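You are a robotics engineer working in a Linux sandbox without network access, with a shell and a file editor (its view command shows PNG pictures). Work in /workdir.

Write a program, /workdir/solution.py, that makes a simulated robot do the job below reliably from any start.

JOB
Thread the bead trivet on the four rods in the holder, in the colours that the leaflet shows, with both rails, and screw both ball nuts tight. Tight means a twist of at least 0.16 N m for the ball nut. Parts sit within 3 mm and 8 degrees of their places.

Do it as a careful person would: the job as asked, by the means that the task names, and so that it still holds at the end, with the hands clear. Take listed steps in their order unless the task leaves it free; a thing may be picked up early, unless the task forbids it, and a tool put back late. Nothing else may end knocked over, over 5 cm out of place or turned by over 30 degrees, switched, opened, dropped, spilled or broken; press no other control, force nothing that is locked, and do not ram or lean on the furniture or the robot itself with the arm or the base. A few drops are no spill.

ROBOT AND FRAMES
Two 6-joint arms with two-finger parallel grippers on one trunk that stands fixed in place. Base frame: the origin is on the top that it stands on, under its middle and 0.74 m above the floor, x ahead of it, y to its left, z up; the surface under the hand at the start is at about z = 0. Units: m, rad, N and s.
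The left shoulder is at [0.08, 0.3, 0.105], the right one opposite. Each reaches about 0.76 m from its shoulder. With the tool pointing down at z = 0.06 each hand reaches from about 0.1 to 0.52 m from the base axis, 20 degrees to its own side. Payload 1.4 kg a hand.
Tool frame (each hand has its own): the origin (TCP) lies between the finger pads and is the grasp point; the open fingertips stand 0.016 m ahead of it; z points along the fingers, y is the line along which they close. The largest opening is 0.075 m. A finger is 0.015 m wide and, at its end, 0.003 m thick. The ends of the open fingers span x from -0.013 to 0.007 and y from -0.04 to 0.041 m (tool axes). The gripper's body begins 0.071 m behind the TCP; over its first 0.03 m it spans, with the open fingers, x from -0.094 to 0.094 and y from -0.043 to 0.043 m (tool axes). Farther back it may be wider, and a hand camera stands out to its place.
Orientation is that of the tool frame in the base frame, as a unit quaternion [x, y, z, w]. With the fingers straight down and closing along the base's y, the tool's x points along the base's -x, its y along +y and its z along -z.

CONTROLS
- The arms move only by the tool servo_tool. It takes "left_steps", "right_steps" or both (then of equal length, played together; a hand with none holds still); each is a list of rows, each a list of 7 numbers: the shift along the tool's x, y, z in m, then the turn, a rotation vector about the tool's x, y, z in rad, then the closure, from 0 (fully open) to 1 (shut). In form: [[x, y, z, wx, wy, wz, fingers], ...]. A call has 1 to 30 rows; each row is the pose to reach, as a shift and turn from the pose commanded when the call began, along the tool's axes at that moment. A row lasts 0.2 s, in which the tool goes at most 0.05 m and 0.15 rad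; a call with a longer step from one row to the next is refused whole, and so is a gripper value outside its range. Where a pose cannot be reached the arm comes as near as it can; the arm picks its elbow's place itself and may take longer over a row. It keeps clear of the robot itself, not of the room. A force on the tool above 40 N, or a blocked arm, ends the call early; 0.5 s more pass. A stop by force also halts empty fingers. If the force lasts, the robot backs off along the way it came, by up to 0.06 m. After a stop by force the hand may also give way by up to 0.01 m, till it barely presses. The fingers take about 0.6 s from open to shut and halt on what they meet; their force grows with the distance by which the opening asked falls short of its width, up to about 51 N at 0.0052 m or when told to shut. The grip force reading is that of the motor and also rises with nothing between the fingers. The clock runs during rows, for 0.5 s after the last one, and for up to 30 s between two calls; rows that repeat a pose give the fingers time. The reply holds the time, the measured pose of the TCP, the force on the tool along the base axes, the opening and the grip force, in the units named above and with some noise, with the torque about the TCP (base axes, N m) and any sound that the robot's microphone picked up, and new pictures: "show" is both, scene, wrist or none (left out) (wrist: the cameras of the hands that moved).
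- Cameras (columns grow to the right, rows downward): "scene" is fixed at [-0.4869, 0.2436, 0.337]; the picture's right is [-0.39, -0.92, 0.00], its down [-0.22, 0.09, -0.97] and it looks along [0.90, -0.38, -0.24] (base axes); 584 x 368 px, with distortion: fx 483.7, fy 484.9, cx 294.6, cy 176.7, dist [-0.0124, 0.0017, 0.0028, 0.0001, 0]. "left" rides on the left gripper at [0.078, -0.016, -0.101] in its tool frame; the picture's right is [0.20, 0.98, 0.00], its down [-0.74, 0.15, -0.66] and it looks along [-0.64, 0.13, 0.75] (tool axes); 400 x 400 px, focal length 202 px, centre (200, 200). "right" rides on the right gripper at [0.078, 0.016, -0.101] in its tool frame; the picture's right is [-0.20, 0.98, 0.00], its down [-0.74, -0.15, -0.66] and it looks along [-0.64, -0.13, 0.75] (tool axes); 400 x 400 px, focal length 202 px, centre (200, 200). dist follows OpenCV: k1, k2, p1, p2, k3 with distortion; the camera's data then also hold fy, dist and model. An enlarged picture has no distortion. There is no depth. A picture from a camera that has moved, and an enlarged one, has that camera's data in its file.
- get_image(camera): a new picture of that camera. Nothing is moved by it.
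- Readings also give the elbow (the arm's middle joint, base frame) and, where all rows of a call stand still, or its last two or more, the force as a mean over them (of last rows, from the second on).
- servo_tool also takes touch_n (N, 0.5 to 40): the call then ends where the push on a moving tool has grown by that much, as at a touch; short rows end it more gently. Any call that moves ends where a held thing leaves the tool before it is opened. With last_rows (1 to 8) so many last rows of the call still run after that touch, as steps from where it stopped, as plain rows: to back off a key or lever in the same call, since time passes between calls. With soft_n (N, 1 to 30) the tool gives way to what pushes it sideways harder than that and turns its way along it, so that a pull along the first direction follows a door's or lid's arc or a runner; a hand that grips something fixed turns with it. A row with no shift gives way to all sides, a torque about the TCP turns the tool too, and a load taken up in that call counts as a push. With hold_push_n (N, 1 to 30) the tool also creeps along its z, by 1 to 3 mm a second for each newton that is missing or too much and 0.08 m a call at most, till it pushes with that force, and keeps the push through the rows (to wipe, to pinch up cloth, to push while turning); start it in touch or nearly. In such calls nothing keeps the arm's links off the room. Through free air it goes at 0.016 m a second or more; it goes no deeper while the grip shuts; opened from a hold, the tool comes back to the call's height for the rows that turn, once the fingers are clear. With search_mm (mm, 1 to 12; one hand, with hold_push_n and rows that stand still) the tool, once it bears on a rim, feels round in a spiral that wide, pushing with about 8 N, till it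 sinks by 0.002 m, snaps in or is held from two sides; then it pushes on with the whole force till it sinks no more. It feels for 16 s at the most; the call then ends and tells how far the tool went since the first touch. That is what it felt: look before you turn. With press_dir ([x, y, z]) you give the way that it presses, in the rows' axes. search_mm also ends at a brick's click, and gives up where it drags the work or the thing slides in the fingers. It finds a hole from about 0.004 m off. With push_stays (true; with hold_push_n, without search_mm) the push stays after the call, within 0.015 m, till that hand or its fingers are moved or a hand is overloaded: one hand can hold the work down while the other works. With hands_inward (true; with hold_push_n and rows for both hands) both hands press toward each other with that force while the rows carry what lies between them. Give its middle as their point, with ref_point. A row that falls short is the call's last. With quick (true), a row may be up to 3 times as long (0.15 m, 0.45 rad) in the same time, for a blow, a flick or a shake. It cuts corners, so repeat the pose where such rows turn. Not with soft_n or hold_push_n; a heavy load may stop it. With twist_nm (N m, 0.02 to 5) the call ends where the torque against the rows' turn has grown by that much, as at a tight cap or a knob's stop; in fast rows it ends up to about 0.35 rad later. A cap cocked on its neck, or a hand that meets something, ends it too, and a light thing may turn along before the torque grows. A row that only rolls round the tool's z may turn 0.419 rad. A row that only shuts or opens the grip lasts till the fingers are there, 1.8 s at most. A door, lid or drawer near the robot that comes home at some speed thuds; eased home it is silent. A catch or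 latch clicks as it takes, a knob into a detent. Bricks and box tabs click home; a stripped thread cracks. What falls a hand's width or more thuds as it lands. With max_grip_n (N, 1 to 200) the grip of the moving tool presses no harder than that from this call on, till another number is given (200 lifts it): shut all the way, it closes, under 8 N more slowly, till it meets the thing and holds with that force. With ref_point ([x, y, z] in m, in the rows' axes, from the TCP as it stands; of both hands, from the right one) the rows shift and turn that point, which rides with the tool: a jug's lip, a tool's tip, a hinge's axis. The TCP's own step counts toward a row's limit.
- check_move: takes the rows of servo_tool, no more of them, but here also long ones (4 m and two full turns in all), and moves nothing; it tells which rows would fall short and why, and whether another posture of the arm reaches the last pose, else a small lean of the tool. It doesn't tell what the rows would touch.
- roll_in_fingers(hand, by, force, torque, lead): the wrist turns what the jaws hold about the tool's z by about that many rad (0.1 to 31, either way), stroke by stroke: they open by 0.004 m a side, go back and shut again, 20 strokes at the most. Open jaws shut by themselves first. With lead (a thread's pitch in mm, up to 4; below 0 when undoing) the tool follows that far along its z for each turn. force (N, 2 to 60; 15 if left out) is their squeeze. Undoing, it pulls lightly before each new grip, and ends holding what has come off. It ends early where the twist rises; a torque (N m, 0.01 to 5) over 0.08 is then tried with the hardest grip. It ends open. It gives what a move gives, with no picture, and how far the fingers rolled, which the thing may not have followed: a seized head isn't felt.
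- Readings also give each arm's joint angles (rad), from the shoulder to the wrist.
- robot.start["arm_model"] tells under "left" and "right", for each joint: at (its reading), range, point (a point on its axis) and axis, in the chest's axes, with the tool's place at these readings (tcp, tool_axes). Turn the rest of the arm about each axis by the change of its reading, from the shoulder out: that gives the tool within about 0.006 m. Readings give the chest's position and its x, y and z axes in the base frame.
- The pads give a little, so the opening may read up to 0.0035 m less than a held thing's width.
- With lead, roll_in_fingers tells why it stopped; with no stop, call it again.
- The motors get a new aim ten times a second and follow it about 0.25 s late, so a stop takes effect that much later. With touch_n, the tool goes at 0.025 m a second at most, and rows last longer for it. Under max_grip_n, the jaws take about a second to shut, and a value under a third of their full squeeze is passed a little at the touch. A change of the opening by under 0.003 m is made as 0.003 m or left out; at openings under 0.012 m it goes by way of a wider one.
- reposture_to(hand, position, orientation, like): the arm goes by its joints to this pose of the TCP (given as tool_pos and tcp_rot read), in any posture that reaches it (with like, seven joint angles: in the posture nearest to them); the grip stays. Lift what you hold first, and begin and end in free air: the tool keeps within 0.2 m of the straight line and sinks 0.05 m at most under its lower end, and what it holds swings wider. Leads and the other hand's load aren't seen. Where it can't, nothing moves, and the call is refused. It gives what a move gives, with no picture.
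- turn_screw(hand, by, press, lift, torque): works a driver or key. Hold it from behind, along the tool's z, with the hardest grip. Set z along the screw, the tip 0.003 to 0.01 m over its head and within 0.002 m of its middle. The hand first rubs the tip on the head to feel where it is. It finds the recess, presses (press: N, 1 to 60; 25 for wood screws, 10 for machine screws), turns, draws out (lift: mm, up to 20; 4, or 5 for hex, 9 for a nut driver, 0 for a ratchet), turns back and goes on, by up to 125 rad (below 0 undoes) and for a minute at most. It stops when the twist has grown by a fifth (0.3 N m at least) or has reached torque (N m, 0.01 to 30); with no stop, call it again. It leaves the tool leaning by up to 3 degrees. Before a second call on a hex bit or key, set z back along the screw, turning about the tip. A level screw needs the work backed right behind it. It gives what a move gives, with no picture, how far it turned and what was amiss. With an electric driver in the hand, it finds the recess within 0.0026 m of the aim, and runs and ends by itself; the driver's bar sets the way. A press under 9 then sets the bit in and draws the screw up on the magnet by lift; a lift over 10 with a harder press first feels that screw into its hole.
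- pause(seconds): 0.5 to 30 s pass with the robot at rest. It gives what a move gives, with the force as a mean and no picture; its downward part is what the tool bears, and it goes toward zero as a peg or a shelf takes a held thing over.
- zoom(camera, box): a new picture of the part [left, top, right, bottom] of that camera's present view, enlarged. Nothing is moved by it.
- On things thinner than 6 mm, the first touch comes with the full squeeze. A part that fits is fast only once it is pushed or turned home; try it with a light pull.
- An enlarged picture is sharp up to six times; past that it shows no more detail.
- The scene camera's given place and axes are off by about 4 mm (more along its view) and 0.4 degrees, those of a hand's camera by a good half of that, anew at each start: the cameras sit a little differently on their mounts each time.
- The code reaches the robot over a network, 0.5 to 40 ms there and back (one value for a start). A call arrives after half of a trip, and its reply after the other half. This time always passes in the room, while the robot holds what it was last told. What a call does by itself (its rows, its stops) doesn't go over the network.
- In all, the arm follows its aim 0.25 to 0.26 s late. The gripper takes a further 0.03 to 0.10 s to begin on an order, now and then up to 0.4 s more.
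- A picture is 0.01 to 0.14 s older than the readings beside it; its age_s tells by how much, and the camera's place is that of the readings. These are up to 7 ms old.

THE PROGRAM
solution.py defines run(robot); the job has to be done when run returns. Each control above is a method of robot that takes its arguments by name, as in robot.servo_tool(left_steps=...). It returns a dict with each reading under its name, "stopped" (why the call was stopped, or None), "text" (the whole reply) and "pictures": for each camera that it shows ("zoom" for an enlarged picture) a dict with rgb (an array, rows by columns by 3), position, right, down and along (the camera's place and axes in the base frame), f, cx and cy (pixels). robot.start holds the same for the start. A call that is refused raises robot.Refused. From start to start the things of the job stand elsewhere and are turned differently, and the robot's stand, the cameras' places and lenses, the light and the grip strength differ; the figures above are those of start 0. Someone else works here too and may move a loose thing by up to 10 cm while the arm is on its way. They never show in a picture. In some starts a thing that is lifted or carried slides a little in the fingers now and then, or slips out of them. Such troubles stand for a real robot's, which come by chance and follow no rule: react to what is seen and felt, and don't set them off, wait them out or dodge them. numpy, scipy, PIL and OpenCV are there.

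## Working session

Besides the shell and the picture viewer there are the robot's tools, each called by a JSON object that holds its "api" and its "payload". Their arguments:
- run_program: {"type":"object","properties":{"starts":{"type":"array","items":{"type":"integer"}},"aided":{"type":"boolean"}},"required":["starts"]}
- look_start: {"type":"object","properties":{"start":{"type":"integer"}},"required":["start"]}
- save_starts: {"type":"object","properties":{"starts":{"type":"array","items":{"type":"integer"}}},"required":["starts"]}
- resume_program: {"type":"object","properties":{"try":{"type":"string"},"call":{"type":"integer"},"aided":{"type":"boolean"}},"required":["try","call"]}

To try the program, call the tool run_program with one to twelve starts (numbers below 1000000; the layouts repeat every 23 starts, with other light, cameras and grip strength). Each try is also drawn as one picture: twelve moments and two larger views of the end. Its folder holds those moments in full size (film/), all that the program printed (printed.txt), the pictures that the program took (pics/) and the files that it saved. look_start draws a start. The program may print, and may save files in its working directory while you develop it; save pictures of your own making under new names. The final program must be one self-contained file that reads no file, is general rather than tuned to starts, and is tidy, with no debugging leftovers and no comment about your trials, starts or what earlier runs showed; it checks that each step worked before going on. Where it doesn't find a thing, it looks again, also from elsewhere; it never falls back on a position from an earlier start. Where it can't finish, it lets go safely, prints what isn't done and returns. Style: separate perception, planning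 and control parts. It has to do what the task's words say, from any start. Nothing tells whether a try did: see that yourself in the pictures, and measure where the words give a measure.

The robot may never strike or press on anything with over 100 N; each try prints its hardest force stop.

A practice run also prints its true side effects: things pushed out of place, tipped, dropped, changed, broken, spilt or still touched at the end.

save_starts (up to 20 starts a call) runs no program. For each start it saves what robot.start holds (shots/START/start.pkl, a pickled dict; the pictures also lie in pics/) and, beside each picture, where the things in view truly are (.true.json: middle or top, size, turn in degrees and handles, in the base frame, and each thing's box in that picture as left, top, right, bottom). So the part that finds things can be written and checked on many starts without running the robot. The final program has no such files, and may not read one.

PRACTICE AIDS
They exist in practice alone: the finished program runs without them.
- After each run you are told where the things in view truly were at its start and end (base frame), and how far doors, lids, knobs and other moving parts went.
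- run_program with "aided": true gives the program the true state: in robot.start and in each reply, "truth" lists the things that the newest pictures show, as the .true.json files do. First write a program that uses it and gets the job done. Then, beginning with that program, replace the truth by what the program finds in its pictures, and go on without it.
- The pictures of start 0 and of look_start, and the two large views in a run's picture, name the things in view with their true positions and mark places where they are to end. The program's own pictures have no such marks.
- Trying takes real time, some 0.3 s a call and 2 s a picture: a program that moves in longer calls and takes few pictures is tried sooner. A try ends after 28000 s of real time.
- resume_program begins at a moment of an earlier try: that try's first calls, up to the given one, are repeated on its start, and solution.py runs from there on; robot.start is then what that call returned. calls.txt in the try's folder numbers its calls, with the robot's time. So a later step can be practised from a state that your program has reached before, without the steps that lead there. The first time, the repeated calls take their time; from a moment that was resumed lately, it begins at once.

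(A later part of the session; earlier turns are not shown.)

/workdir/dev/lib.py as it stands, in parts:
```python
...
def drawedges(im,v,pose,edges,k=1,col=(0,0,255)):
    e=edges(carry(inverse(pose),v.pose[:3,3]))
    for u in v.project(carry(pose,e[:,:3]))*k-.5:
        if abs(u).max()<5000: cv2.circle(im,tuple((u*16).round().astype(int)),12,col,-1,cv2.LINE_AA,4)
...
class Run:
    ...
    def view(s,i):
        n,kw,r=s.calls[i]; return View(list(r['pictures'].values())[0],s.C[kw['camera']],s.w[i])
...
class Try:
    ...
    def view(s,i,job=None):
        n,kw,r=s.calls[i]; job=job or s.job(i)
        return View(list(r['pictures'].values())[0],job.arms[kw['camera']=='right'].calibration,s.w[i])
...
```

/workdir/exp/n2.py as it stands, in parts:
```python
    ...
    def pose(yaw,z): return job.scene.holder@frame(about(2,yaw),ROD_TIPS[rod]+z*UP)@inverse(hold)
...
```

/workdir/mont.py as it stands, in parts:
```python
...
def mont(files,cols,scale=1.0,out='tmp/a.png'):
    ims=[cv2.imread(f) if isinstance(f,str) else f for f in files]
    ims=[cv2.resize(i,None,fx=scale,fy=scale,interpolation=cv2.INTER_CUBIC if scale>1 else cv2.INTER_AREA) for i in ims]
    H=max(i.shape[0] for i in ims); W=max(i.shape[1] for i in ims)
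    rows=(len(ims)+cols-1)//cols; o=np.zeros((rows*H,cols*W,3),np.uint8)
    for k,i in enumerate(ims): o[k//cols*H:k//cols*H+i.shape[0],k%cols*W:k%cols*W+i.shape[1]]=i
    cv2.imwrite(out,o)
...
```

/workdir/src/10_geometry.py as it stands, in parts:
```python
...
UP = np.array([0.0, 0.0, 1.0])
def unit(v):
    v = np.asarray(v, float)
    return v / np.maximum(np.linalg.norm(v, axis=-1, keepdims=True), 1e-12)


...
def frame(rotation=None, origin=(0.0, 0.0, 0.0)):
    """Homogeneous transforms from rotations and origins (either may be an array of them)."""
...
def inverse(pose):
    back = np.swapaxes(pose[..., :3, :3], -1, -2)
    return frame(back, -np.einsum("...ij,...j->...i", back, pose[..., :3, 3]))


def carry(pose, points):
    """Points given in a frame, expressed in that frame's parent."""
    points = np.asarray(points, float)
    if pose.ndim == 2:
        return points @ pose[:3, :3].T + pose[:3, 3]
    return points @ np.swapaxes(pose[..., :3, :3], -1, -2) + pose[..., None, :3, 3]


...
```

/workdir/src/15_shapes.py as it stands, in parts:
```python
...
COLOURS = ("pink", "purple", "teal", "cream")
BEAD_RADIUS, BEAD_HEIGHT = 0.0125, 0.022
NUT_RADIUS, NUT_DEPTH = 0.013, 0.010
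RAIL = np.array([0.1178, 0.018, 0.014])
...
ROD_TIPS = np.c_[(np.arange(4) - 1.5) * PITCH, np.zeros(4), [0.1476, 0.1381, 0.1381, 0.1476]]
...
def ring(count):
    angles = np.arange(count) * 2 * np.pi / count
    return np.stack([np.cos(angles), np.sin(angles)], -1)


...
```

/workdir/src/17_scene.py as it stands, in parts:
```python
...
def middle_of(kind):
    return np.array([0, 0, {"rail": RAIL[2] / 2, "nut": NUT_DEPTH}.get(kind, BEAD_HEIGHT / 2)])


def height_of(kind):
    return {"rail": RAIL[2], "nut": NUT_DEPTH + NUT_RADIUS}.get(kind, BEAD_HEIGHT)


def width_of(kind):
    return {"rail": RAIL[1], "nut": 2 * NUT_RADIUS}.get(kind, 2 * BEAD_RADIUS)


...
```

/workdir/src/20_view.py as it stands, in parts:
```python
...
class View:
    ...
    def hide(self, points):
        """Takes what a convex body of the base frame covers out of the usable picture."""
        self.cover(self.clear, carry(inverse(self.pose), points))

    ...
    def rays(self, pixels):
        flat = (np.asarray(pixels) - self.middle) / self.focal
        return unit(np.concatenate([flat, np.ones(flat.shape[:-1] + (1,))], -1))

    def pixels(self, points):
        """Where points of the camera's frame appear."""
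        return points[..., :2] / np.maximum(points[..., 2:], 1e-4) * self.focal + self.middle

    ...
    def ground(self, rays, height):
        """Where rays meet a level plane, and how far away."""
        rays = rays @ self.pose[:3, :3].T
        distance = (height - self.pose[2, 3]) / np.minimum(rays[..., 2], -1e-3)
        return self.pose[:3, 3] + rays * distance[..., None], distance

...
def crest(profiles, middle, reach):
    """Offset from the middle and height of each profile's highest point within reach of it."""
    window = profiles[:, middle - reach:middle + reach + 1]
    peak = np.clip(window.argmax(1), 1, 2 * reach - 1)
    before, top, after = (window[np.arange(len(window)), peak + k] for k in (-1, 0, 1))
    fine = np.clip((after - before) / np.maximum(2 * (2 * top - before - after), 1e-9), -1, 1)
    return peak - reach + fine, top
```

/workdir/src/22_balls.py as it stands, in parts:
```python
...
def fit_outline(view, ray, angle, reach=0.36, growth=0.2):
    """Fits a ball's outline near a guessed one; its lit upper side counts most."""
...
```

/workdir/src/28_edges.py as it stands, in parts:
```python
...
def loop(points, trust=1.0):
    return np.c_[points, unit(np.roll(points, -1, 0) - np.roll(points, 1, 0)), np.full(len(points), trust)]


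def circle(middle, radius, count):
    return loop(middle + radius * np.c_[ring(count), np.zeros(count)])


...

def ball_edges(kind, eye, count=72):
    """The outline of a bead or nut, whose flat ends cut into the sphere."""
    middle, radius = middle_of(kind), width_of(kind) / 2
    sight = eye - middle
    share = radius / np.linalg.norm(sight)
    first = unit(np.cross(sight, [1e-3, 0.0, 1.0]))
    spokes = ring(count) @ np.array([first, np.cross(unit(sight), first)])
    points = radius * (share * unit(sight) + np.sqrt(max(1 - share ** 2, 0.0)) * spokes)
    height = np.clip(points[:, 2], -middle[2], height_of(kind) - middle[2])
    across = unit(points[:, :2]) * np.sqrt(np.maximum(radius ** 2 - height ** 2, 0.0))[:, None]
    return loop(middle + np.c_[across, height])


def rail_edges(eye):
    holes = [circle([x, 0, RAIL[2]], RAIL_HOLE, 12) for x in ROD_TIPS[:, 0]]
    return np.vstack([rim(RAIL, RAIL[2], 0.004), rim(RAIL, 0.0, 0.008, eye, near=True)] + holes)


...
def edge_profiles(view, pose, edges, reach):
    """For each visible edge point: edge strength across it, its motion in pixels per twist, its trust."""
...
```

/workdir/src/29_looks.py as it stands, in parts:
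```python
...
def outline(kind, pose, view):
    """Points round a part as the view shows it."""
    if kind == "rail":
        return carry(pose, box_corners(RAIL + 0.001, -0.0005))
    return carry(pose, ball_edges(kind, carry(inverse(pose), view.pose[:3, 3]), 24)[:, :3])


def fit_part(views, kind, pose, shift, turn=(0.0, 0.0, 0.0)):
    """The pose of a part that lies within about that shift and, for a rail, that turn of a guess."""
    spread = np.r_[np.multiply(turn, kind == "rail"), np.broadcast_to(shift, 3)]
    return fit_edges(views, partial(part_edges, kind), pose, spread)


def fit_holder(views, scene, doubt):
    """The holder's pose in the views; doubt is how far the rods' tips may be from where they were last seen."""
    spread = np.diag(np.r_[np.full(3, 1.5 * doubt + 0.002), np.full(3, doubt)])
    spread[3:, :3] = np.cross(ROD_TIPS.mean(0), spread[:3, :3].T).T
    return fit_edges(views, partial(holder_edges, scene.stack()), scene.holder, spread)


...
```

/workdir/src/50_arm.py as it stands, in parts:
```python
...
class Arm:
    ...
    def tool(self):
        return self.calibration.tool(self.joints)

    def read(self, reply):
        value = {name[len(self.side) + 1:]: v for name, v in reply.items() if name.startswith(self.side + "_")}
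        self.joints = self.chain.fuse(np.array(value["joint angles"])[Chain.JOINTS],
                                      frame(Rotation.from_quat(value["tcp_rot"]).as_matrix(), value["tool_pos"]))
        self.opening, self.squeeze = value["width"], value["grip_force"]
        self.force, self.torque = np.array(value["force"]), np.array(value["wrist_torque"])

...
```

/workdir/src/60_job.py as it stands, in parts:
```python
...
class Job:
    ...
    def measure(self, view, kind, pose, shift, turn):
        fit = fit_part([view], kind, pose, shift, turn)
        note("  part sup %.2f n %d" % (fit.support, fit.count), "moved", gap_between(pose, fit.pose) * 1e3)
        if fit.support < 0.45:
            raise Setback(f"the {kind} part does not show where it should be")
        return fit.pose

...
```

View /workdir/tmp/a.png

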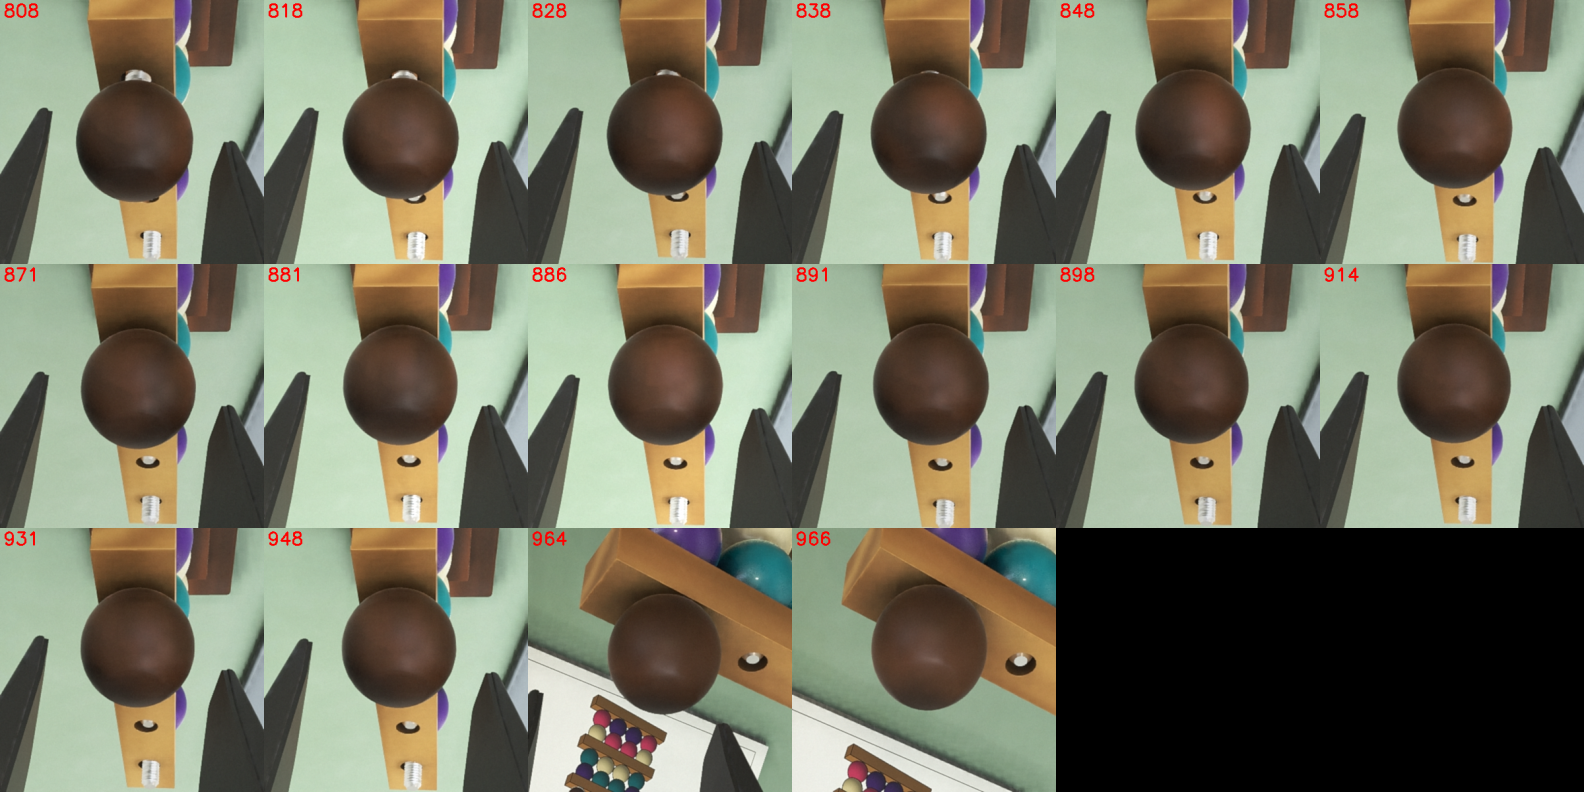

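```bash
cd /workdir; cat > tmp/t.py <<'E'
from dev.lib import *
T=Try('/workdir/runs/021_start11',ck='/workdir/runs/015_start11/ck_766.pkl')
job=T.job(805); H=job.scene.holder; ims=[]
for i in [i for i in T.w if i>805]:
    v=T.view(i,job)
    nut=H@frame(None,ROD_TIPS[0]-.003*UP)
    f=fit_part([v],'nut',nut,.003)
    v.hide(outline('nut',f.pose,v))
    r=fit_part([v],'rail',H@frame(None,[0,0,.124]),.001,(.005,.005,.01))
    eye=v.pose[:3,3]; c=carry(f.pose,middle_of('nut'))
    L=inverse(r.pose); e,cl=carry(L,eye),carry(L,c); d=unit(cl-e); ax=np.array([ROD_TIPS[0,0],0])
    s=((ax-e[:2])@d[:2])/(d[:2]@d[:2]); p=e+s*d
    print(i,'ball %.2f rail %.2f n %d'%(f.support,r.support,r.count),'centre over rail top',(cl-[ax[0],0,RAIL[2]])*1e3,'on axis %.2f'%((p[2]-RAIL[2])*1e3),'range ratio %.3f'%(s/np.linalg.norm(cl-e)),'in holder %.2f'%(carry(inverse(H),c)[2]*1e3))
    if i in (808,858,891,964):
        im=bgr(T.view(i,job),2); drawedges(im,v,f.pose,partial(part_edges,'nut'),2); drawedges(im,v,r.pose,rail_edges,2,(255,0,0)); ims.append(im)
mont(ims,2,.8)
E
python3 tmp/t.py
```

```text
808 ball 0.67 rail 0.73 n 77 centre over rail top [ 0.5458  0.4705 16.8517] on axis 17.20 range ratio 0.996 in holder 155.64
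813 ball 0.62 rail 0.81 n 77 centre over rail top [-0.4753  0.0758 17.6265] on axis 17.28 range ratio 1.004 in holder 155.46
818 ball 0.57 rail 0.71 n 79 centre over rail top [-0.4997  0.158  17.3031] on axis 16.93 range ratio 1.005 in holder 155.07
823 ball 0.61 rail 0.73 n 79 centre over rail top [-0.5333  0.3548 16.8767] on axis 16.46 range ratio 1.005 in holder 154.71
828 ball 0.57 rail 0.67 n 79 centre over rail top [-0.8177  0.5265 16.879 ] on axis 16.24 range ratio 1.008 in holder 154.35
833 ball 0.57 rail 0.72 n 80 centre over rail top [-0.2982  0.2767 16.1026] on axis 15.86 range ratio 1.003 in holder 153.87
838 ball 0.68 rail 0.76 n 79 centre over rail top [-0.4681  0.3052 15.7047] on axis 15.34 range ratio 1.005 in holder 153.84
843 ball 0.61 rail 0.75 n 80 centre over rail top [-0.8156  0.5666 15.7066] on axis 15.05 range ratio 1.008 in holder 153.44
848 ball 0.58 rail 0.74 n 81 centre over rail top [-0.8287  0.7283 15.4077] on axis 14.72 range ratio 1.008 in holder 152.94
853 ball 0.58 rail 0.76 n 79 centre over rail top [-1.2     0.4071 14.6403] on axis 13.71 range ratio 1.011 in holder 152.81
858 ball 0.67 rail 0.75 n 79 centre over rail top [-1.3027  0.6951 14.1889] on axis 13.15 range ratio 1.012 in holder 152.35
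863 ball 0.58 rail 0.72 n 78 centre over rail top [-1.523   0.7099 14.0372] on axis 12.86 range ratio 1.014 in holder 151.87
871 ball 0.64 rail 0.81 n 79 centre over rail top [-0.6552  0.5785 12.7136] on axis 12.18 range ratio 1.006 in holder 151.45
876 ball 0.57 rail 0.72 n 80 centre over rail top [-1.7776  0.8914 13.3848] on axis 11.97 range ratio 1.017 in holder 151.52
881 ball 0.61 rail 0.78 n 80 centre over rail top [-1.0795  0.671  12.272 ] on axis 11.41 range ratio 1.010 in holder 150.87
886 ball 0.57 rail 0.72 n 81 centre over rail top [-1.584   0.9066 12.5417] on axis 11.25 range ratio 1.015 in holder 150.36
891 ball 0.58 rail 0.74 n 81 centre over rail top [-0.9905  0.983  12.0358] on axis 11.19 range ratio 1.010 in holder 150.14
895 ball 0.45 rail 0.24 n 51 centre over rail top [ 0.2518 -3.5891 19.8579] on axis 22.46 range ratio 0.969 in holder 156.79
898 ball 0.58 rail 0.75 n 81 centre over rail top [-0.9606  0.9685 12.1266] on axis 11.30 range ratio 1.010 in holder 149.96
902 ball 0.70 rail 1.00 n 22 centre over rail top [-2.4651  1.7019 13.4037] on axis 11.17 range ratio 1.026 in holder 151.31
905 ball 0.71 rail 0.74 n 35 centre over rail top [-2.0769  2.0178 13.1957] on axis 11.08 range ratio 1.025 in holder 150.95
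908 ball 0.67 rail 0.88 n 52 centre over rail top [-2.7893  3.5112 13.7941] on axis 10.60 range ratio 1.039 in holder 152.87
911 ball 0.51 rail 0.30 n 60 centre over rail top [ 1.5266 -5.6824 17.2686] on axis 21.36 range ratio 0.950 in holder 153.87
914 ball 0.53 rail 0.83 n 81 centre over rail top [-0.1056  0.7058 11.2216] on axis 11.09 range ratio 1.002 in holder 150.21
918 ball 0.72 rail 1.00 n 22 centre over rail top [-2.56    1.7034 13.4701] on axis 11.18 range ratio 1.027 in holder 151.34
921 ball 0.67 rail 0.36 n 59 centre over rail top [-2.1687 -5.512  13.2519] on axis 14.21 range ratio 0.989 in holder 151.38
925 ball 0.54 rail 0.24 n 72 centre over rail top [-0.9281 -5.6965 16.1914] on axis 18.89 range ratio 0.969 in holder 154.20
928 ball 0.46 rail 0.25 n 64 centre over rail top [ 1.4475 -5.5713 17.3187] on axis 21.44 range ratio 0.952 in holder 155.10
931 ball 0.60 rail 0.78 n 81 centre over rail top [-0.6855  0.8479 11.8265] on axis 11.23 range ratio 1.007 in holder 150.01
935 ball 0.70 rail 1.00 n 23 centre over rail top [-2.5388  1.7477 13.448 ] on axis 11.14 range ratio 1.027 in holder 151.06
938 ball 0.65 rail 0.29 n 75 centre over rail top [ 0.6756 -5.6925 12.9041] on axis 15.82 range ratio 0.967 in holder 150.99
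942 ball 0.57 rail 0.22 n 69 centre over rail top [-1.1849 -5.5255 16.3578] on axis 18.88 range ratio 0.971 in holder 153.88
945 ball 0.49 rail 0.28 n 61 centre over rail top [ 1.3875 -5.4687 17.3455] on axis 21.37 range ratio 0.953 in holder 154.86
948 ball 0.57 rail 0.79 n 81 centre over rail top [-1.1758  0.9559 12.1423] on axis 11.14 range ratio 1.012 in holder 150.41
953 ball 0.67 rail 0.35 n 72 centre over rail top [-0.2638 -4.4056 11.0015] on axis 12.25 range ratio 0.987 in holder 149.92
956 ball 0.51 rail 0.26 n 95 centre over rail top [-1.1159 -7.0307 11.7902] on axis 14.36 range ratio 0.972 in holder 151.25
959 ball 0.74 rail 0.23 n 66 centre over rail top [ 1.8058 -9.0909 12.6941] on axis 19.00 range ratio 0.931 in holder 149.83
962 ball 0.48 rail 0.25 n 60 centre over rail top [-0.8378 -4.7608 17.8224] on axis 20.77 range ratio 0.966 in holder 154.81
964 ball 0.57 rail 0.79 n 47 centre over rail top [-0.4823  0.9811 11.8942] on axis 10.99 range ratio 1.010 in holder 149.98
966 ball 0.65 rail 0.73 n 45 centre over rail top [-0.3802  1.0296 11.8888] on axis 10.78 range ratio 1.009 in holder 150.03
```

View /workdir/tmp/a.png

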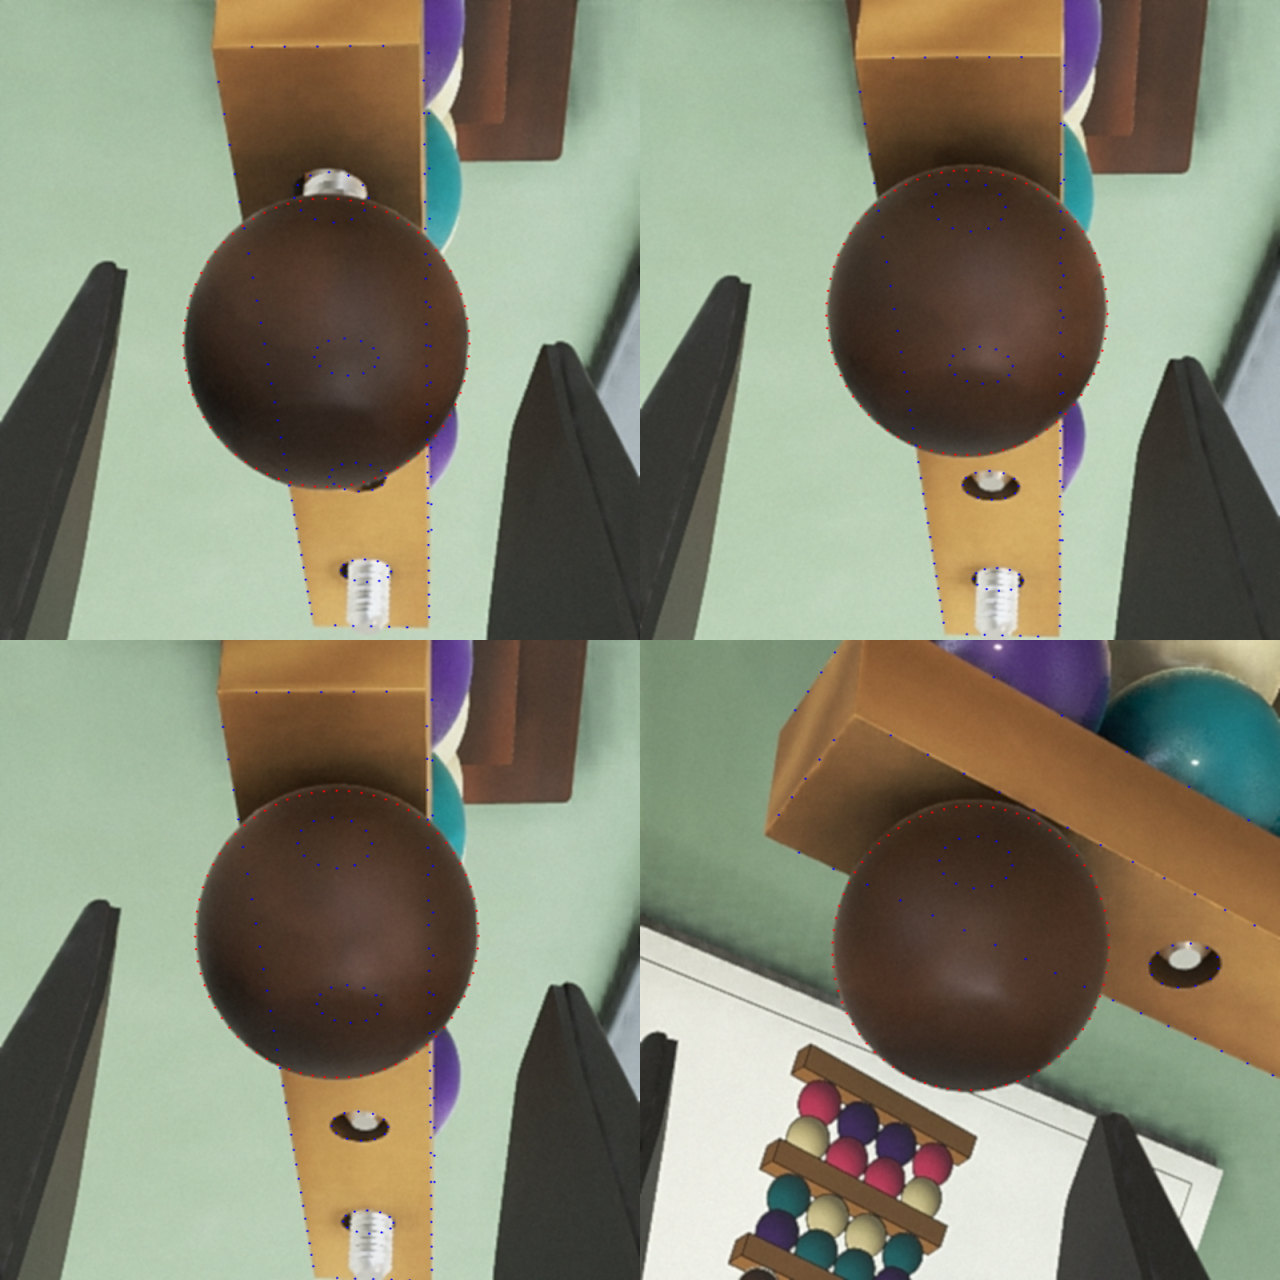

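```bash
cd /workdir; cat > tmp/t.py <<'E'
from dev.lib import *
import dev.lib as L_
T=Try('/workdir/runs/021_start11',ck='/workdir/runs/015_start11/ck_766.pkl')
job=T.job(805); H=job.scene.holder
for D in (.010,.0105,.011,.0115,.012,.013):
    L_.NUT_DEPTH=D; out=[]
    for i in (808,828,858,891,914,948,964):
        v=T.view(i,job); f=fit_part([v],'nut',H@frame(None,ROD_TIPS[0]-.003*UP),.003)
        v.hide(outline('nut',f.pose,v))
        r=fit_part([v],'rail',H@frame(None,[0,0,.124]),.001,(.005,.005,.01))
        eye=v.pose[:3,3]; c=carry(f.pose,middle_of('nut'))
        L=inverse(r.pose); e,cl=carry(L,eye),carry(L,c); d=unit(cl-e); ax=np.array([ROD_TIPS[0,0],0])
        s=((ax-e[:2])@d[:2])/(d[:2]@d[:2]); p=e+s*d
        out.append('%.2f/%.1f/%.3f'%(f.support,(p[2]-RAIL[2])*1e3,s/np.linalg.norm(cl-e)))
    print(D,*out)
E
python3 tmp/t.py
```

```text
0.01 0.67/17.2/0.996 0.57/16.2/1.008 0.67/13.1/1.012 0.58/11.2/1.010 0.53/11.1/1.002 0.57/11.1/1.012 0.57/11.0/1.010
0.0105 0.67/17.2/0.995 0.57/16.2/1.008 0.67/13.1/1.012 0.61/11.2/1.010 0.56/11.0/1.004 0.60/11.2/1.010 0.58/11.0/1.010
0.011 0.62/17.2/0.995 0.58/16.2/1.008 0.64/13.1/1.012 0.58/11.4/1.000 0.67/11.1/1.000 0.64/11.3/1.007 0.62/11.0/1.011
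0.0115 0.65/17.2/0.996 0.57/16.2/1.008 0.64/13.1/1.013 0.58/11.4/1.000 0.57/11.1/1.002 0.61/11.4/1.003 0.60/11.0/1.010
0.012 0.58/17.2/0.996 0.58/16.2/1.008 0.65/13.1/1.013 0.60/11.2/1.010 0.54/11.1/1.001 0.57/11.4/0.999 0.51/10.7/1.046
0.013 0.67/17.2/0.996 0.57/16.2/1.008 0.62/13.4/1.004 0.47/10.9/1.011 0.64/10.9/1.002 0.58/11.0/1.012 0.65/10.9/1.013
```

```bash
cd /workdir; cat > tmp/t.py <<'E'
from dev.lib import *
import dev.lib as L_
T=Try('/workdir/runs/021_start11',ck='/workdir/runs/015_start11/ck_766.pkl')
job=T.job(805); H=job.scene.holder
L_.NUT_DEPTH=.011
np.set_printoptions(precision=1,linewidth=250)
for i in (808,858,914,964,966):
    v=T.view(i,job); f=fit_part([v],'nut',H@frame(None,ROD_TIPS[0]-.003*UP),.003)
    e=ball_edges('nut',carry(inverse(f.pose),v.pose[:3,3]),36)
    s,m,t=edge_profiles(v,f.pose,e,6); o,h=crest(s,18,16)
    px=np.linalg.norm(carry(f.pose,middle_of('nut'))-v.pose[:3,3])/v.focal*1e3
    print(i,'mm/px %.3f'%px,(o/3)); 
print(e[:,2]*1e3-11)
E
python3 tmp/t.py
```

```text
808 mm/px 0.147 [ 1.3  0.7  0.6 -0.  -0.4 -1.  -2.7 -3.3 -2.3 -2.9 -2.8 -3.3 -3.2 -1.1 -0.7 -0.3  0.3  0.6  0.7  0.8  0.8  0.4  0.2 -0.4 -0.7 -1.2 -1.2 -1.6 -1.6 -5.3 -0.7 -0.4  3.   0.1  0.9  0.8]
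858 mm/px 0.151 [ 1.1  1.   0.6  0.1 -0.4 -1.1 -2.7 -3.2 -3.4 -3.9 -3.5 -3.4 -3.  -2.5 -0.9 -0.3  0.3  0.9  0.7  1.1  0.7  0.8  0.2 -0.1 -0.4 -0.9 -1.3 -1.3 -1.2 -0.8 -0.4 -0.1 -0.   0.6  0.9  1.1]
914 mm/px 0.153 [ 0.7  0.6 -0.1 -0.6 -1.1 -2.  -3.7 -4.4 -4.5 -4.6 -4.7 -4.5 -3.8 -3.2 -1.8 -1.1 -0.3  0.1  0.6  0.6  0.8  0.5  0.6  0.2 -0.2 -0.4 -0.8 -0.8 -0.9 -0.5 -0.2 -0.1 -0.3  0.8  0.7  0.9]
964 mm/px 0.156 [ 0.6 -0.1 -0.  -1.  -1.6 -1.9 -5.3 -5.3 -4.2 -4.1 -4.2 -3.9 -3.3 -2.6 -0.7 -1.4 -0.   0.3  0.7  0.6  1.3  0.5  0.2 -0.9 -0.3 -0.7 -0.9 -1.1 -1.  -0.6  0.3 -0.2  0.1  0.5  0.7  0.7]
966 mm/px 0.158 [ 0.2 -0.3 -0.4 -1.6 -2.2 -3.1 -4.3 -4.2 -4.5 -5.  -4.8 -4.6 -3.9 -3.3 -3.  -2.2 -0.6 -0.3  0.1  0.3  0.3  0.4  0.4  0.1 -0.  -0.2 -0.5 -0.6 -0.5 -0.1  0.   0.1  0.4  0.3  0.4  0.4]
[ 0.7 -0.9 -2.5 -3.9 -5.2 -6.3 -7.2 -7.9 -8.3 -8.4 -8.3 -7.9 -7.2 -6.3 -5.2 -3.9 -2.4 -0.9  0.7  2.3  3.8  5.2  6.5  7.7  8.6  9.3  9.7  9.8  9.7  9.2  8.6  7.7  6.5  5.2  3.8  2.2]
```

```bash
cd /workdir; cat > tmp/t.py <<'E'
from dev.lib import *
import dev.lib as L_
np.set_printoptions(precision=2,linewidth=250)
T=Try('/workdir/runs/021_start11',ck='/workdir/runs/015_start11/ck_766.pkl')
job=T.job(805); H=job.scene.holder
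D=[]
for i,g in [(i,H@frame(None,ROD_TIPS[0]-.003*UP)) for i in (808,828,858,914,964,966)]+[(i,frame(None,[.342,-.019,.002])) for i in (772,774)]:
    v=T.view(i,job); f=fit_part([v],'nut',g,.003)
    e=ball_edges('nut',carry(inverse(f.pose),v.pose[:3,3]),72)
    s,m,t=edge_profiles(v,f.pose,e,8); o,h=crest(s,24,22)
    pl=inverse(v.pose)@f.pose; px=v.pixels(carry(pl,e[:,:3])); al=unit(v.pixels(carry(pl,e[:,:3]+1e-4*e[:,3:6]))-px)
    if len(o)==72: D.append((v,f.pose,px+al[:,::-1]*[1,-1]*o[:,None]/3,h))
import matplotlib; matplotlib.use('Agg')
E
python3 -c "import matplotlib" 2>&1; sed -i '$d' tmp/t.py; cat >> tmp/t.py <<'E'
# each silhouette ray is tangent to the body: recover (r,z) of tangency from consecutive rays
im=np.full((1100,700,3),255,np.uint8)
for k,(v,P,px,h) in enumerate(D):
    L=inverse(P)@v.pose; eye=L[:3,3]-middle_of('nut')
    def pts(shift):
        d=v.rays(ndimage.gaussian_filter1d(px,1.0,0,mode='wrap')*1.004-.004*px.mean(0))@L[:3,:3].T; n=unit(np.cross(np.roll(d,-1,0),np.roll(d,1,0))); n*=np.sign(np.sum(n*(d-unit(-eye)),1))[:,None]
        return n[:,2],(n@(eye-shift))
    def res(x):
        nz,hh=pts(np.r_[x[:2],0]*1e-3); return (hh*1e3-np.polyval(np.r_[x[2:],13.0],nz))
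    a=least_squares(res,np.zeros(6),loss='soft_l1',f_scale=.03); nz,hh=pts(np.r_[a.x[:2],0]*1e-3)
    print(a.x,'rms %.3f'%np.median(abs(a.fun)),nz.min().round(2),nz.max().round(2))
    for u,w in zip(nz,hh*1e3-a.x[-1]*nz): cv2.circle(im,(int(350+330*u),int(900-(w-12.8)*600)),3,[(255,0,0),(0,160,0),(0,0,255),(0,0,0),(200,0,200),(0,200,200),(120,120,120),(255,160,0)][k],-1)
for w in np.arange(12.8,14.2,.2): cv2.putText(im,'%.1f'%w,(0,int(900-(w-12.8)*600)),0,.5,(0,0,0))
cv2.imwrite('tmp/a.png',cv2.resize(im,None,fx=.6,fy=.6))
E
python3 tmp/t.py
```

```text
Traceback (most recent call last):
  File "<string>", line 1, in <module>
    import matplotlib
ModuleNotFoundError: No module named 'matplotlib'
[ 1.35 -0.17  0.45 -0.19  0.51 -1.13] rms 0.009 -0.75 0.86
[ 1.39 -0.2   0.16 -0.06  0.6  -1.3 ] rms 0.016 -0.74 0.86
[ 1.5  -0.17  0.29 -0.23  0.67 -1.36] rms 0.009 -0.73 0.85
[ 1.19 -0.15  0.36 -0.26  0.63 -1.22] rms 0.008 -0.73 0.84
[ 0.42 -0.69  0.34 -0.21  0.66 -1.02] rms 0.019 -0.71 0.83
[ 0.29 -0.51 -0.36  0.13  0.93 -1.09] rms 0.013 -0.65 0.75
[ 0.63 -0.57  1.13 -0.69  0.35 -0.9 ] rms 0.011 -0.69 0.79
[ 0.46 -0.43  0.74 -0.46  0.54 -0.76] rms 0.020 -0.72 0.83
```

```bash
cd /workdir; grep -n "part sup" runs/015_start11/log.txt | head -12; cat > tmp/t2.py <<'E'
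from dev.lib import *
np.set_printoptions(precision=2,linewidth=250)
T=Try('/workdir/runs/015_start11')
import re
log=open(T.run+'/log.txt').read().split('\n'); n=0
for a,b in zip(log,log[1:]):
    if ' at [' in b and 'part sup' in a and 'n 72' in a:
        i=int(a.split()[0]); v=T.view(i); bs=[b for b in [fit_outline(v,v.rays(v.size/2),np.arcsin(.0125/v.ground(v.rays(v.size/2),.015)[1]))] if b]
        if not bs: continue
        c=carry(v.pose,bs[0].local); f=fit_part([v],'pink',frame(None,c-middle_of('pink')),.002)
        e=ball_edges('pink',carry(inverse(f.pose),v.pose[:3,3]),72)
        s,m,t=edge_profiles(v,f.pose,e,8); o,h=crest(s,24,22)
        if len(o)<72: continue
        pl=inverse(v.pose)@f.pose; px=v.pixels(carry(pl,e[:,:3])); al=unit(v.pixels(carry(pl,e[:,:3]+1e-4*e[:,3:6]))-px); px=px+al[:,::-1]*[1,-1]*o[:,None]/3
        L=inverse(f.pose)@v.pose; eye=L[:3,3]-middle_of('pink')
        d=v.rays(ndimage.gaussian_filter1d(px,1.0,0,mode='wrap')*1.004-.004*px.mean(0))@L[:3,:3].T; nn=unit(np.cross(np.roll(d,-1,0),np.roll(d,1,0))); nn*=np.sign(np.sum(nn*(d-unit(-eye)),1))[:,None]
        a=least_squares(lambda x:nn@(eye*1e3-np.r_[x[:2],0])-np.polyval(np.r_[x[2:],12.5],nn[:,2]),np.zeros(4),loss='soft_l1',f_scale=.03)
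        print(i,bs[0].kind,'%.2f'%f.support,a.x,'rms %.3f'%np.median(abs(a.fun)),nn[:,2].min().round(2),nn[:,2].max().round(2))
E
python3 tmp/t2.py
```

```text
5:45   part sup 1.00 n 72 moved [ 1.5  0.  -1.7  0.   0.   0. ]
6:47   part sup 0.96 n 72 moved [-0.2 -1.4  0.1  0.   0.   0. ]
9:56   part sup 0.97 n 39 moved [0.5 0.9 0.4 0.  0.  0. ]
11:60   part sup 1.00 n 37 moved [ 1.9  0.2 -1.3  0.   0.   0. ]
14:64   part sup 1.00 n 37 moved [ 0.1  0.  -0.1  0.   0.   0. ]
18:68   part sup 1.00 n 37 moved [-0.1  0.   0.1  0.   0.   0. ]
22:72   part sup 1.00 n 37 moved [ 0.1 -0.  -0.   0.   0.   0. ]
25:74   part sup 0.92 n 37 moved [ 0.4  0.1 -0.3  0.   0.   0. ]
31:80   part sup 0.67 n 72 moved [ 2.1  0.1 -2.2  0.   0.   0. ]
32:82   part sup 0.71 n 72 moved [-1.6  0.1  0.5  0.   0.   0. ]
35:88   part sup 0.92 n 39 moved [0.4 1.2 0.1 0.  0.  0. ]
37:92   part sup 1.00 n 38 moved [ 1.9  0.8 -1.4  0.   0.   0. ]
47 pink 0.96 [ 1.36 -0.07  0.29 -1.1 ] rms 0.006 -0.74 0.84
82 purple 0.74 [ 2.31  0.4   0.44 -1.88] rms 0.024 -0.73 0.83
108 purple 0.94 [ 0.35 -1.06  0.51 -0.99] rms 0.046 -0.8 0.88
142 pink 0.90 [ 0.69 -1.36  0.32 -1.22] rms 0.011 -0.74 0.84
171 cream 0.99 [ 1.24 -0.06  0.26 -1.  ] rms 0.006 -0.73 0.83
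204 pink 0.93 [ 0.64 -1.24  0.3  -1.13] rms 0.011 -0.73 0.83
230 pink 0.89 [ 1.22  0.98  0.32 -1.28] rms 0.011 -0.73 0.83
262 cream 1.00 [ 1.24  0.4   0.28 -1.04] rms 0.004 -0.74 0.83
379 teal 0.79 [ 0.11 -0.22  0.38 -0.48] rms 0.024 -0.73 0.83
409 cream 0.99 [ 1.29 -0.07  0.27 -1.05] rms 0.007 -0.73 0.83
437 cream 1.00 [-0.25 -1.16  0.24 -0.95] rms 0.004 -0.74 0.84
469 cream 0.99 [-0.45 -1.1   0.23 -0.95] rms 0.007 -0.74 0.84
498 teal 0.86 [ 0.48 -0.46  0.39 -0.77] rms 0.027 -0.73 0.83
531 purple 0.75 [ 1.84  0.29  0.29 -1.52] rms 0.027 -0.73 0.83
572 teal 0.79 [ 0.29 -0.59  0.23 -0.64] rms 0.057 -0.74 0.84
601 teal 0.75 [ 0.15 -0.54  0.41 -0.73] rms 0.019 -0.74 0.84
635 purple 0.72 [ 0.87  0.3   0.3  -0.95] rms 0.057 -0.79 0.88
```

```bash
cd /workdir; python3 - <<'E'
s=open('src/28_edges.py').read()
old=s[s.index('def ball_edges'):s.index('def rail_edges')]
new='''def ball_edges(kind, eye, count=72):
    """The outline of a bead or nut: a ball, a little drawn out along its hole and flat at the ends."""
    middle, radius = middle_of(kind), width_of(kind) / 2
    stretch = np.array([1.0, 1.0, NUT_STRETCH if kind == "nut" else BEAD_STRETCH])
    sight = (eye - middle) / stretch
    share = radius / np.linalg.norm(sight)
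    first = unit(np.cross(sight, [1e-3, 0.0, 1.0]))
    spokes = ring(count) @ np.array([first, np.cross(unit(sight), first)])
    points = radius * (share * unit(sight) + np.sqrt(max(1 - share ** 2, 0.0)) * spokes)
    height = np.clip(points[:, 2], -middle[2] / stretch[2], (height_of(kind) - middle[2]) / stretch[2])
    across = unit(points[:, :2]) * np.sqrt(np.maximum(radius ** 2 - height ** 2, 0.0))[:, None]
    return loop(middle + np.c_[across, height] * stretch)


'''
open('src/28_edges.py','w').write(s.replace(old,new))
s=open('src/15_shapes.py').read()
s=s.replace("BEAD_RADIUS, BEAD_HEIGHT = 0.0125, 0.022","BEAD_RADIUS, BEAD_HEIGHT, BEAD_STRETCH = 0.0125, 0.022, 1.023").replace("NUT_RADIUS, NUT_DEPTH = 0.013, 0.010","NUT_RADIUS, NUT_DEPTH, NUT_STRETCH = 0.013, 0.0112, 1.052")
open('src/15_shapes.py','w').write(s)
s=open('src/17_scene.py').read()
s=s.replace('"nut": NUT_DEPTH + NUT_RADIUS}','"nut": NUT_DEPTH + NUT_RADIUS * NUT_STRETCH}')
open('src/17_scene.py','w').write(s)
E
cat > tmp/t.py <<'E'
from dev.lib import *
import dev.lib as L_
np.set_printoptions(precision=1,linewidth=250)
for run in ('015_start11','015_start2'):
  T=Try('/workdir/runs/'+run); log=open(T.run+'/log.txt').read().split('\n'); R=[]
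  for l in log:
    if '==' in l: kind=l.split()[2]; rod=int(l.split('[')[1][0]); side='left' if 'left' in l else 'right'
    if ' sunk' in l and kind!='rail':
        i=int(l.split()[0]); nxt=[k for k in T.cks if k>i]
        if not nxt: continue
        job=T.job(nxt[0]); job.scene.threaded.pop(); H=job.scene.holder; out=[]
        for st in (1.0,1.023):
            L_.BEAD_STRETCH=st
            v,w=T.view(i-1,job),T.view(i,job); tool=v.pose@inverse(v.calibration.mount)
            f=fit_part([v],kind,frame(None,carry(tool,[-.002,0,.010])-middle_of(kind)),.003)
            for u in (v,w): u.hide(outline(kind,f.pose,u))
            h=fit_holder([v,w],job.scene,.002); off=carry(f.pose,middle_of(kind)); off=off-carry(h.pose,ROD_TIPS[rod]); off-=h.pose[:3,2]*(off@h.pose[:3,2])
            fw=unit(-tool[:3,0]*[1,1,0]); out+=[f.support*10,off@fw*1e3,off@np.cross(UP,fw)*1e3]
        print(i,kind,np.array(out)); R.append(out)
  print('mean',np.mean(R,0),'sd',np.std(R,0))
T=Try('/workdir/runs/021_start11',ck='/workdir/runs/015_start11/ck_766.pkl')
job=T.job(805); H=job.scene.holder; out=[]
for i in (808,828,858,891,914,948,964):
    v=T.view(i,job); f=fit_part([v],'nut',H@frame(None,ROD_TIPS[0]-.003*UP),.003)
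    v.hide(outline('nut',f.pose,v))
    r=fit_part([v],'rail',H@frame(None,[0,0,.124]),.001,(.005,.005,.01))
    eye=v.pose[:3,3]; c=carry(f.pose,middle_of('nut'))
    L=inverse(r.pose); e,cl=carry(L,eye),carry(L,c); d=unit(cl-e); ax=np.array([ROD_TIPS[0,0],0])
    s=((ax-e[:2])@d[:2])/(d[:2]@d[:2]); p=e+s*d
    out.append('%.2f/%.1f/%.3f'%(f.support,(p[2]-RAIL[2])*1e3,s/np.linalg.norm(cl-e)))
print(*out)
E
python3 tmp/t.py
```

```text
Traceback (most recent call last):
  File "/workdir/tmp/t.py", line 14, in <module>
    v,w=T.view(i-1,job),T.view(i,job); tool=v.pose@inverse(v.calibration.mount)
        ~~~~~~^^^^^^^^^
  File "/workdir/dev/lib.py", line 98, in view
    return View(list(r['pictures'].values())[0],job.arms[kw['camera']=='right'].calibration,s.w[i])
                ~~~~~~~~~~~~~~~~~~~~~~~~~~~~^^^
IndexError: list index out of range
```

```bash
cd /workdir; sed -n 8,32p runs/015_start11/log.txt | cut -c1-140; sed -n 56,76p runs/015_start11/calls.txt | tr '\n' ';'
```

```text
53   down [ 0.5 -1.4 -0.1  3.4 -3.7 -3.8] [-1.1  0.4  0.4]
56   part sup 0.97 n 39 moved [0.5 0.9 0.4 0.  0.  0. ]
56   held [-1.1 -0.2  0.1 -2.6 -3.6  4.9] 0.0238
60   part sup 1.00 n 37 moved [ 1.9  0.2 -1.3  0.   0.   0. ]
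60   holder sup 0.89 n 316 doubt 0.22 moved [ 4.1 -4.9 -2.2  2.1  5.4 -8.8]
63   aimed [ 1.1 -1.1 -0.  -1.1 -3.3 -5.4]
64   part sup 1.00 n 37 moved [ 0.1  0.  -0.1  0.   0.   0. ]
64   holder sup 0.89 n 300 doubt 0.26 moved [ 1.  -0.3  0.4 -4.4 -2.3 -0.7]
64   miss [ 2.  -1.4 -0.  -4.6 -4.3 -6.1]
67   aimed [ 0.8 -1.3 -0.  -0.9 -1.9 -1.5]
68   part sup 1.00 n 37 moved [-0.1  0.   0.1  0.   0.   0. ]
68   holder sup 0.88 n 301 doubt 0.24 moved [ 0.1  0.1 -0.1  0.1 -0.8 -0. ]
68   miss [ 1.  -1.2 -0.  -1.1 -3.1 -1.5]
71   aimed [ 0.8 -0.8 -0.  -0.8 -4.7 -7.8]
72   part sup 1.00 n 37 moved [ 0.1 -0.  -0.   0.   0.   0. ]
72   holder sup 0.88 n 302 doubt 0.25 moved [-0.2 -0.   0.5 -0.7 -0.5 -0.2]
72   miss [ 0.6 -0.8 -0.  -0.6 -4.  -7.9]
74   part sup 0.92 n 37 moved [ 0.4  0.1 -0.3  0.   0.   0. ]
74   holder sup 0.90 n 264 doubt 0.25 moved [ 0.2  0.4 -1.1  2.6 -2.7  1.4]
74   sunk [  0.8  -0.5 -11.9] [-1.5  0.2  0.5]
77   holder sup 0.84 n 305 doubt 0.24 moved [ 0.2 -0.2  1.3 -0.3  3.7 -2.6]
77 checkpoint
77 == purple [1] left [378. 261.   4.] [1] 1.3
80   part sup 0.67 n 72 moved [ 2.1  0.1 -2.2  0.   0.   0. ]
82   part sup 0.71 n 72 moved [-1.6  0.1  0.5  0.   0.   0. ]
56 66.6 s zoom;57 70.0 s servo_tool;58 70.8 s reposture_to;59 71.5 s reposture_to;60 71.5 s zoom;61 72.4 s reposture_to;62 73.2 s reposture_to;63 73.9 s reposture_to;64 73.9 s zoom;65 74.8 s reposture_to;66 75.5 s reposture_to;67 76.3 s reposture_to;68 76.3 s zoom;69 77.1 s reposture_to;70 77.9 s reposture_to;71 78.6 s reposture_to;72 78.6 s zoom;73 81.1 s servo_tool;74 81.1 s zoom;75 82.3 s servo_tool;76 83.8 s servo_tool;
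```

```bash
cd /workdir; sed -i 's/v,w=T.view(i-1,job),T.view(i,job)/v=w=T.view(i,job)/; s/fit_holder(\[v,w\]/fit_holder([v]/; s/print(i,kind,np.array(out)); //' tmp/t.py; python3 tmp/t.py
```

```text
mean [ 9.2  1.5 -0.1  9.4  2.7  0.1] sd [0.9 0.6 0.2 0.8 0.7 0.2]
mean [ 8.7  1.4 -0.1  8.7  2.8 -0.1] sd [1.  1.  0.4 1.1 0.8 0.6]
0.85/17.0/0.986 0.92/16.0/0.999 0.99/12.9/1.004 1.00/10.8/1.004 0.99/10.7/0.997 0.99/10.8/1.005 0.88/10.6/1.008
```

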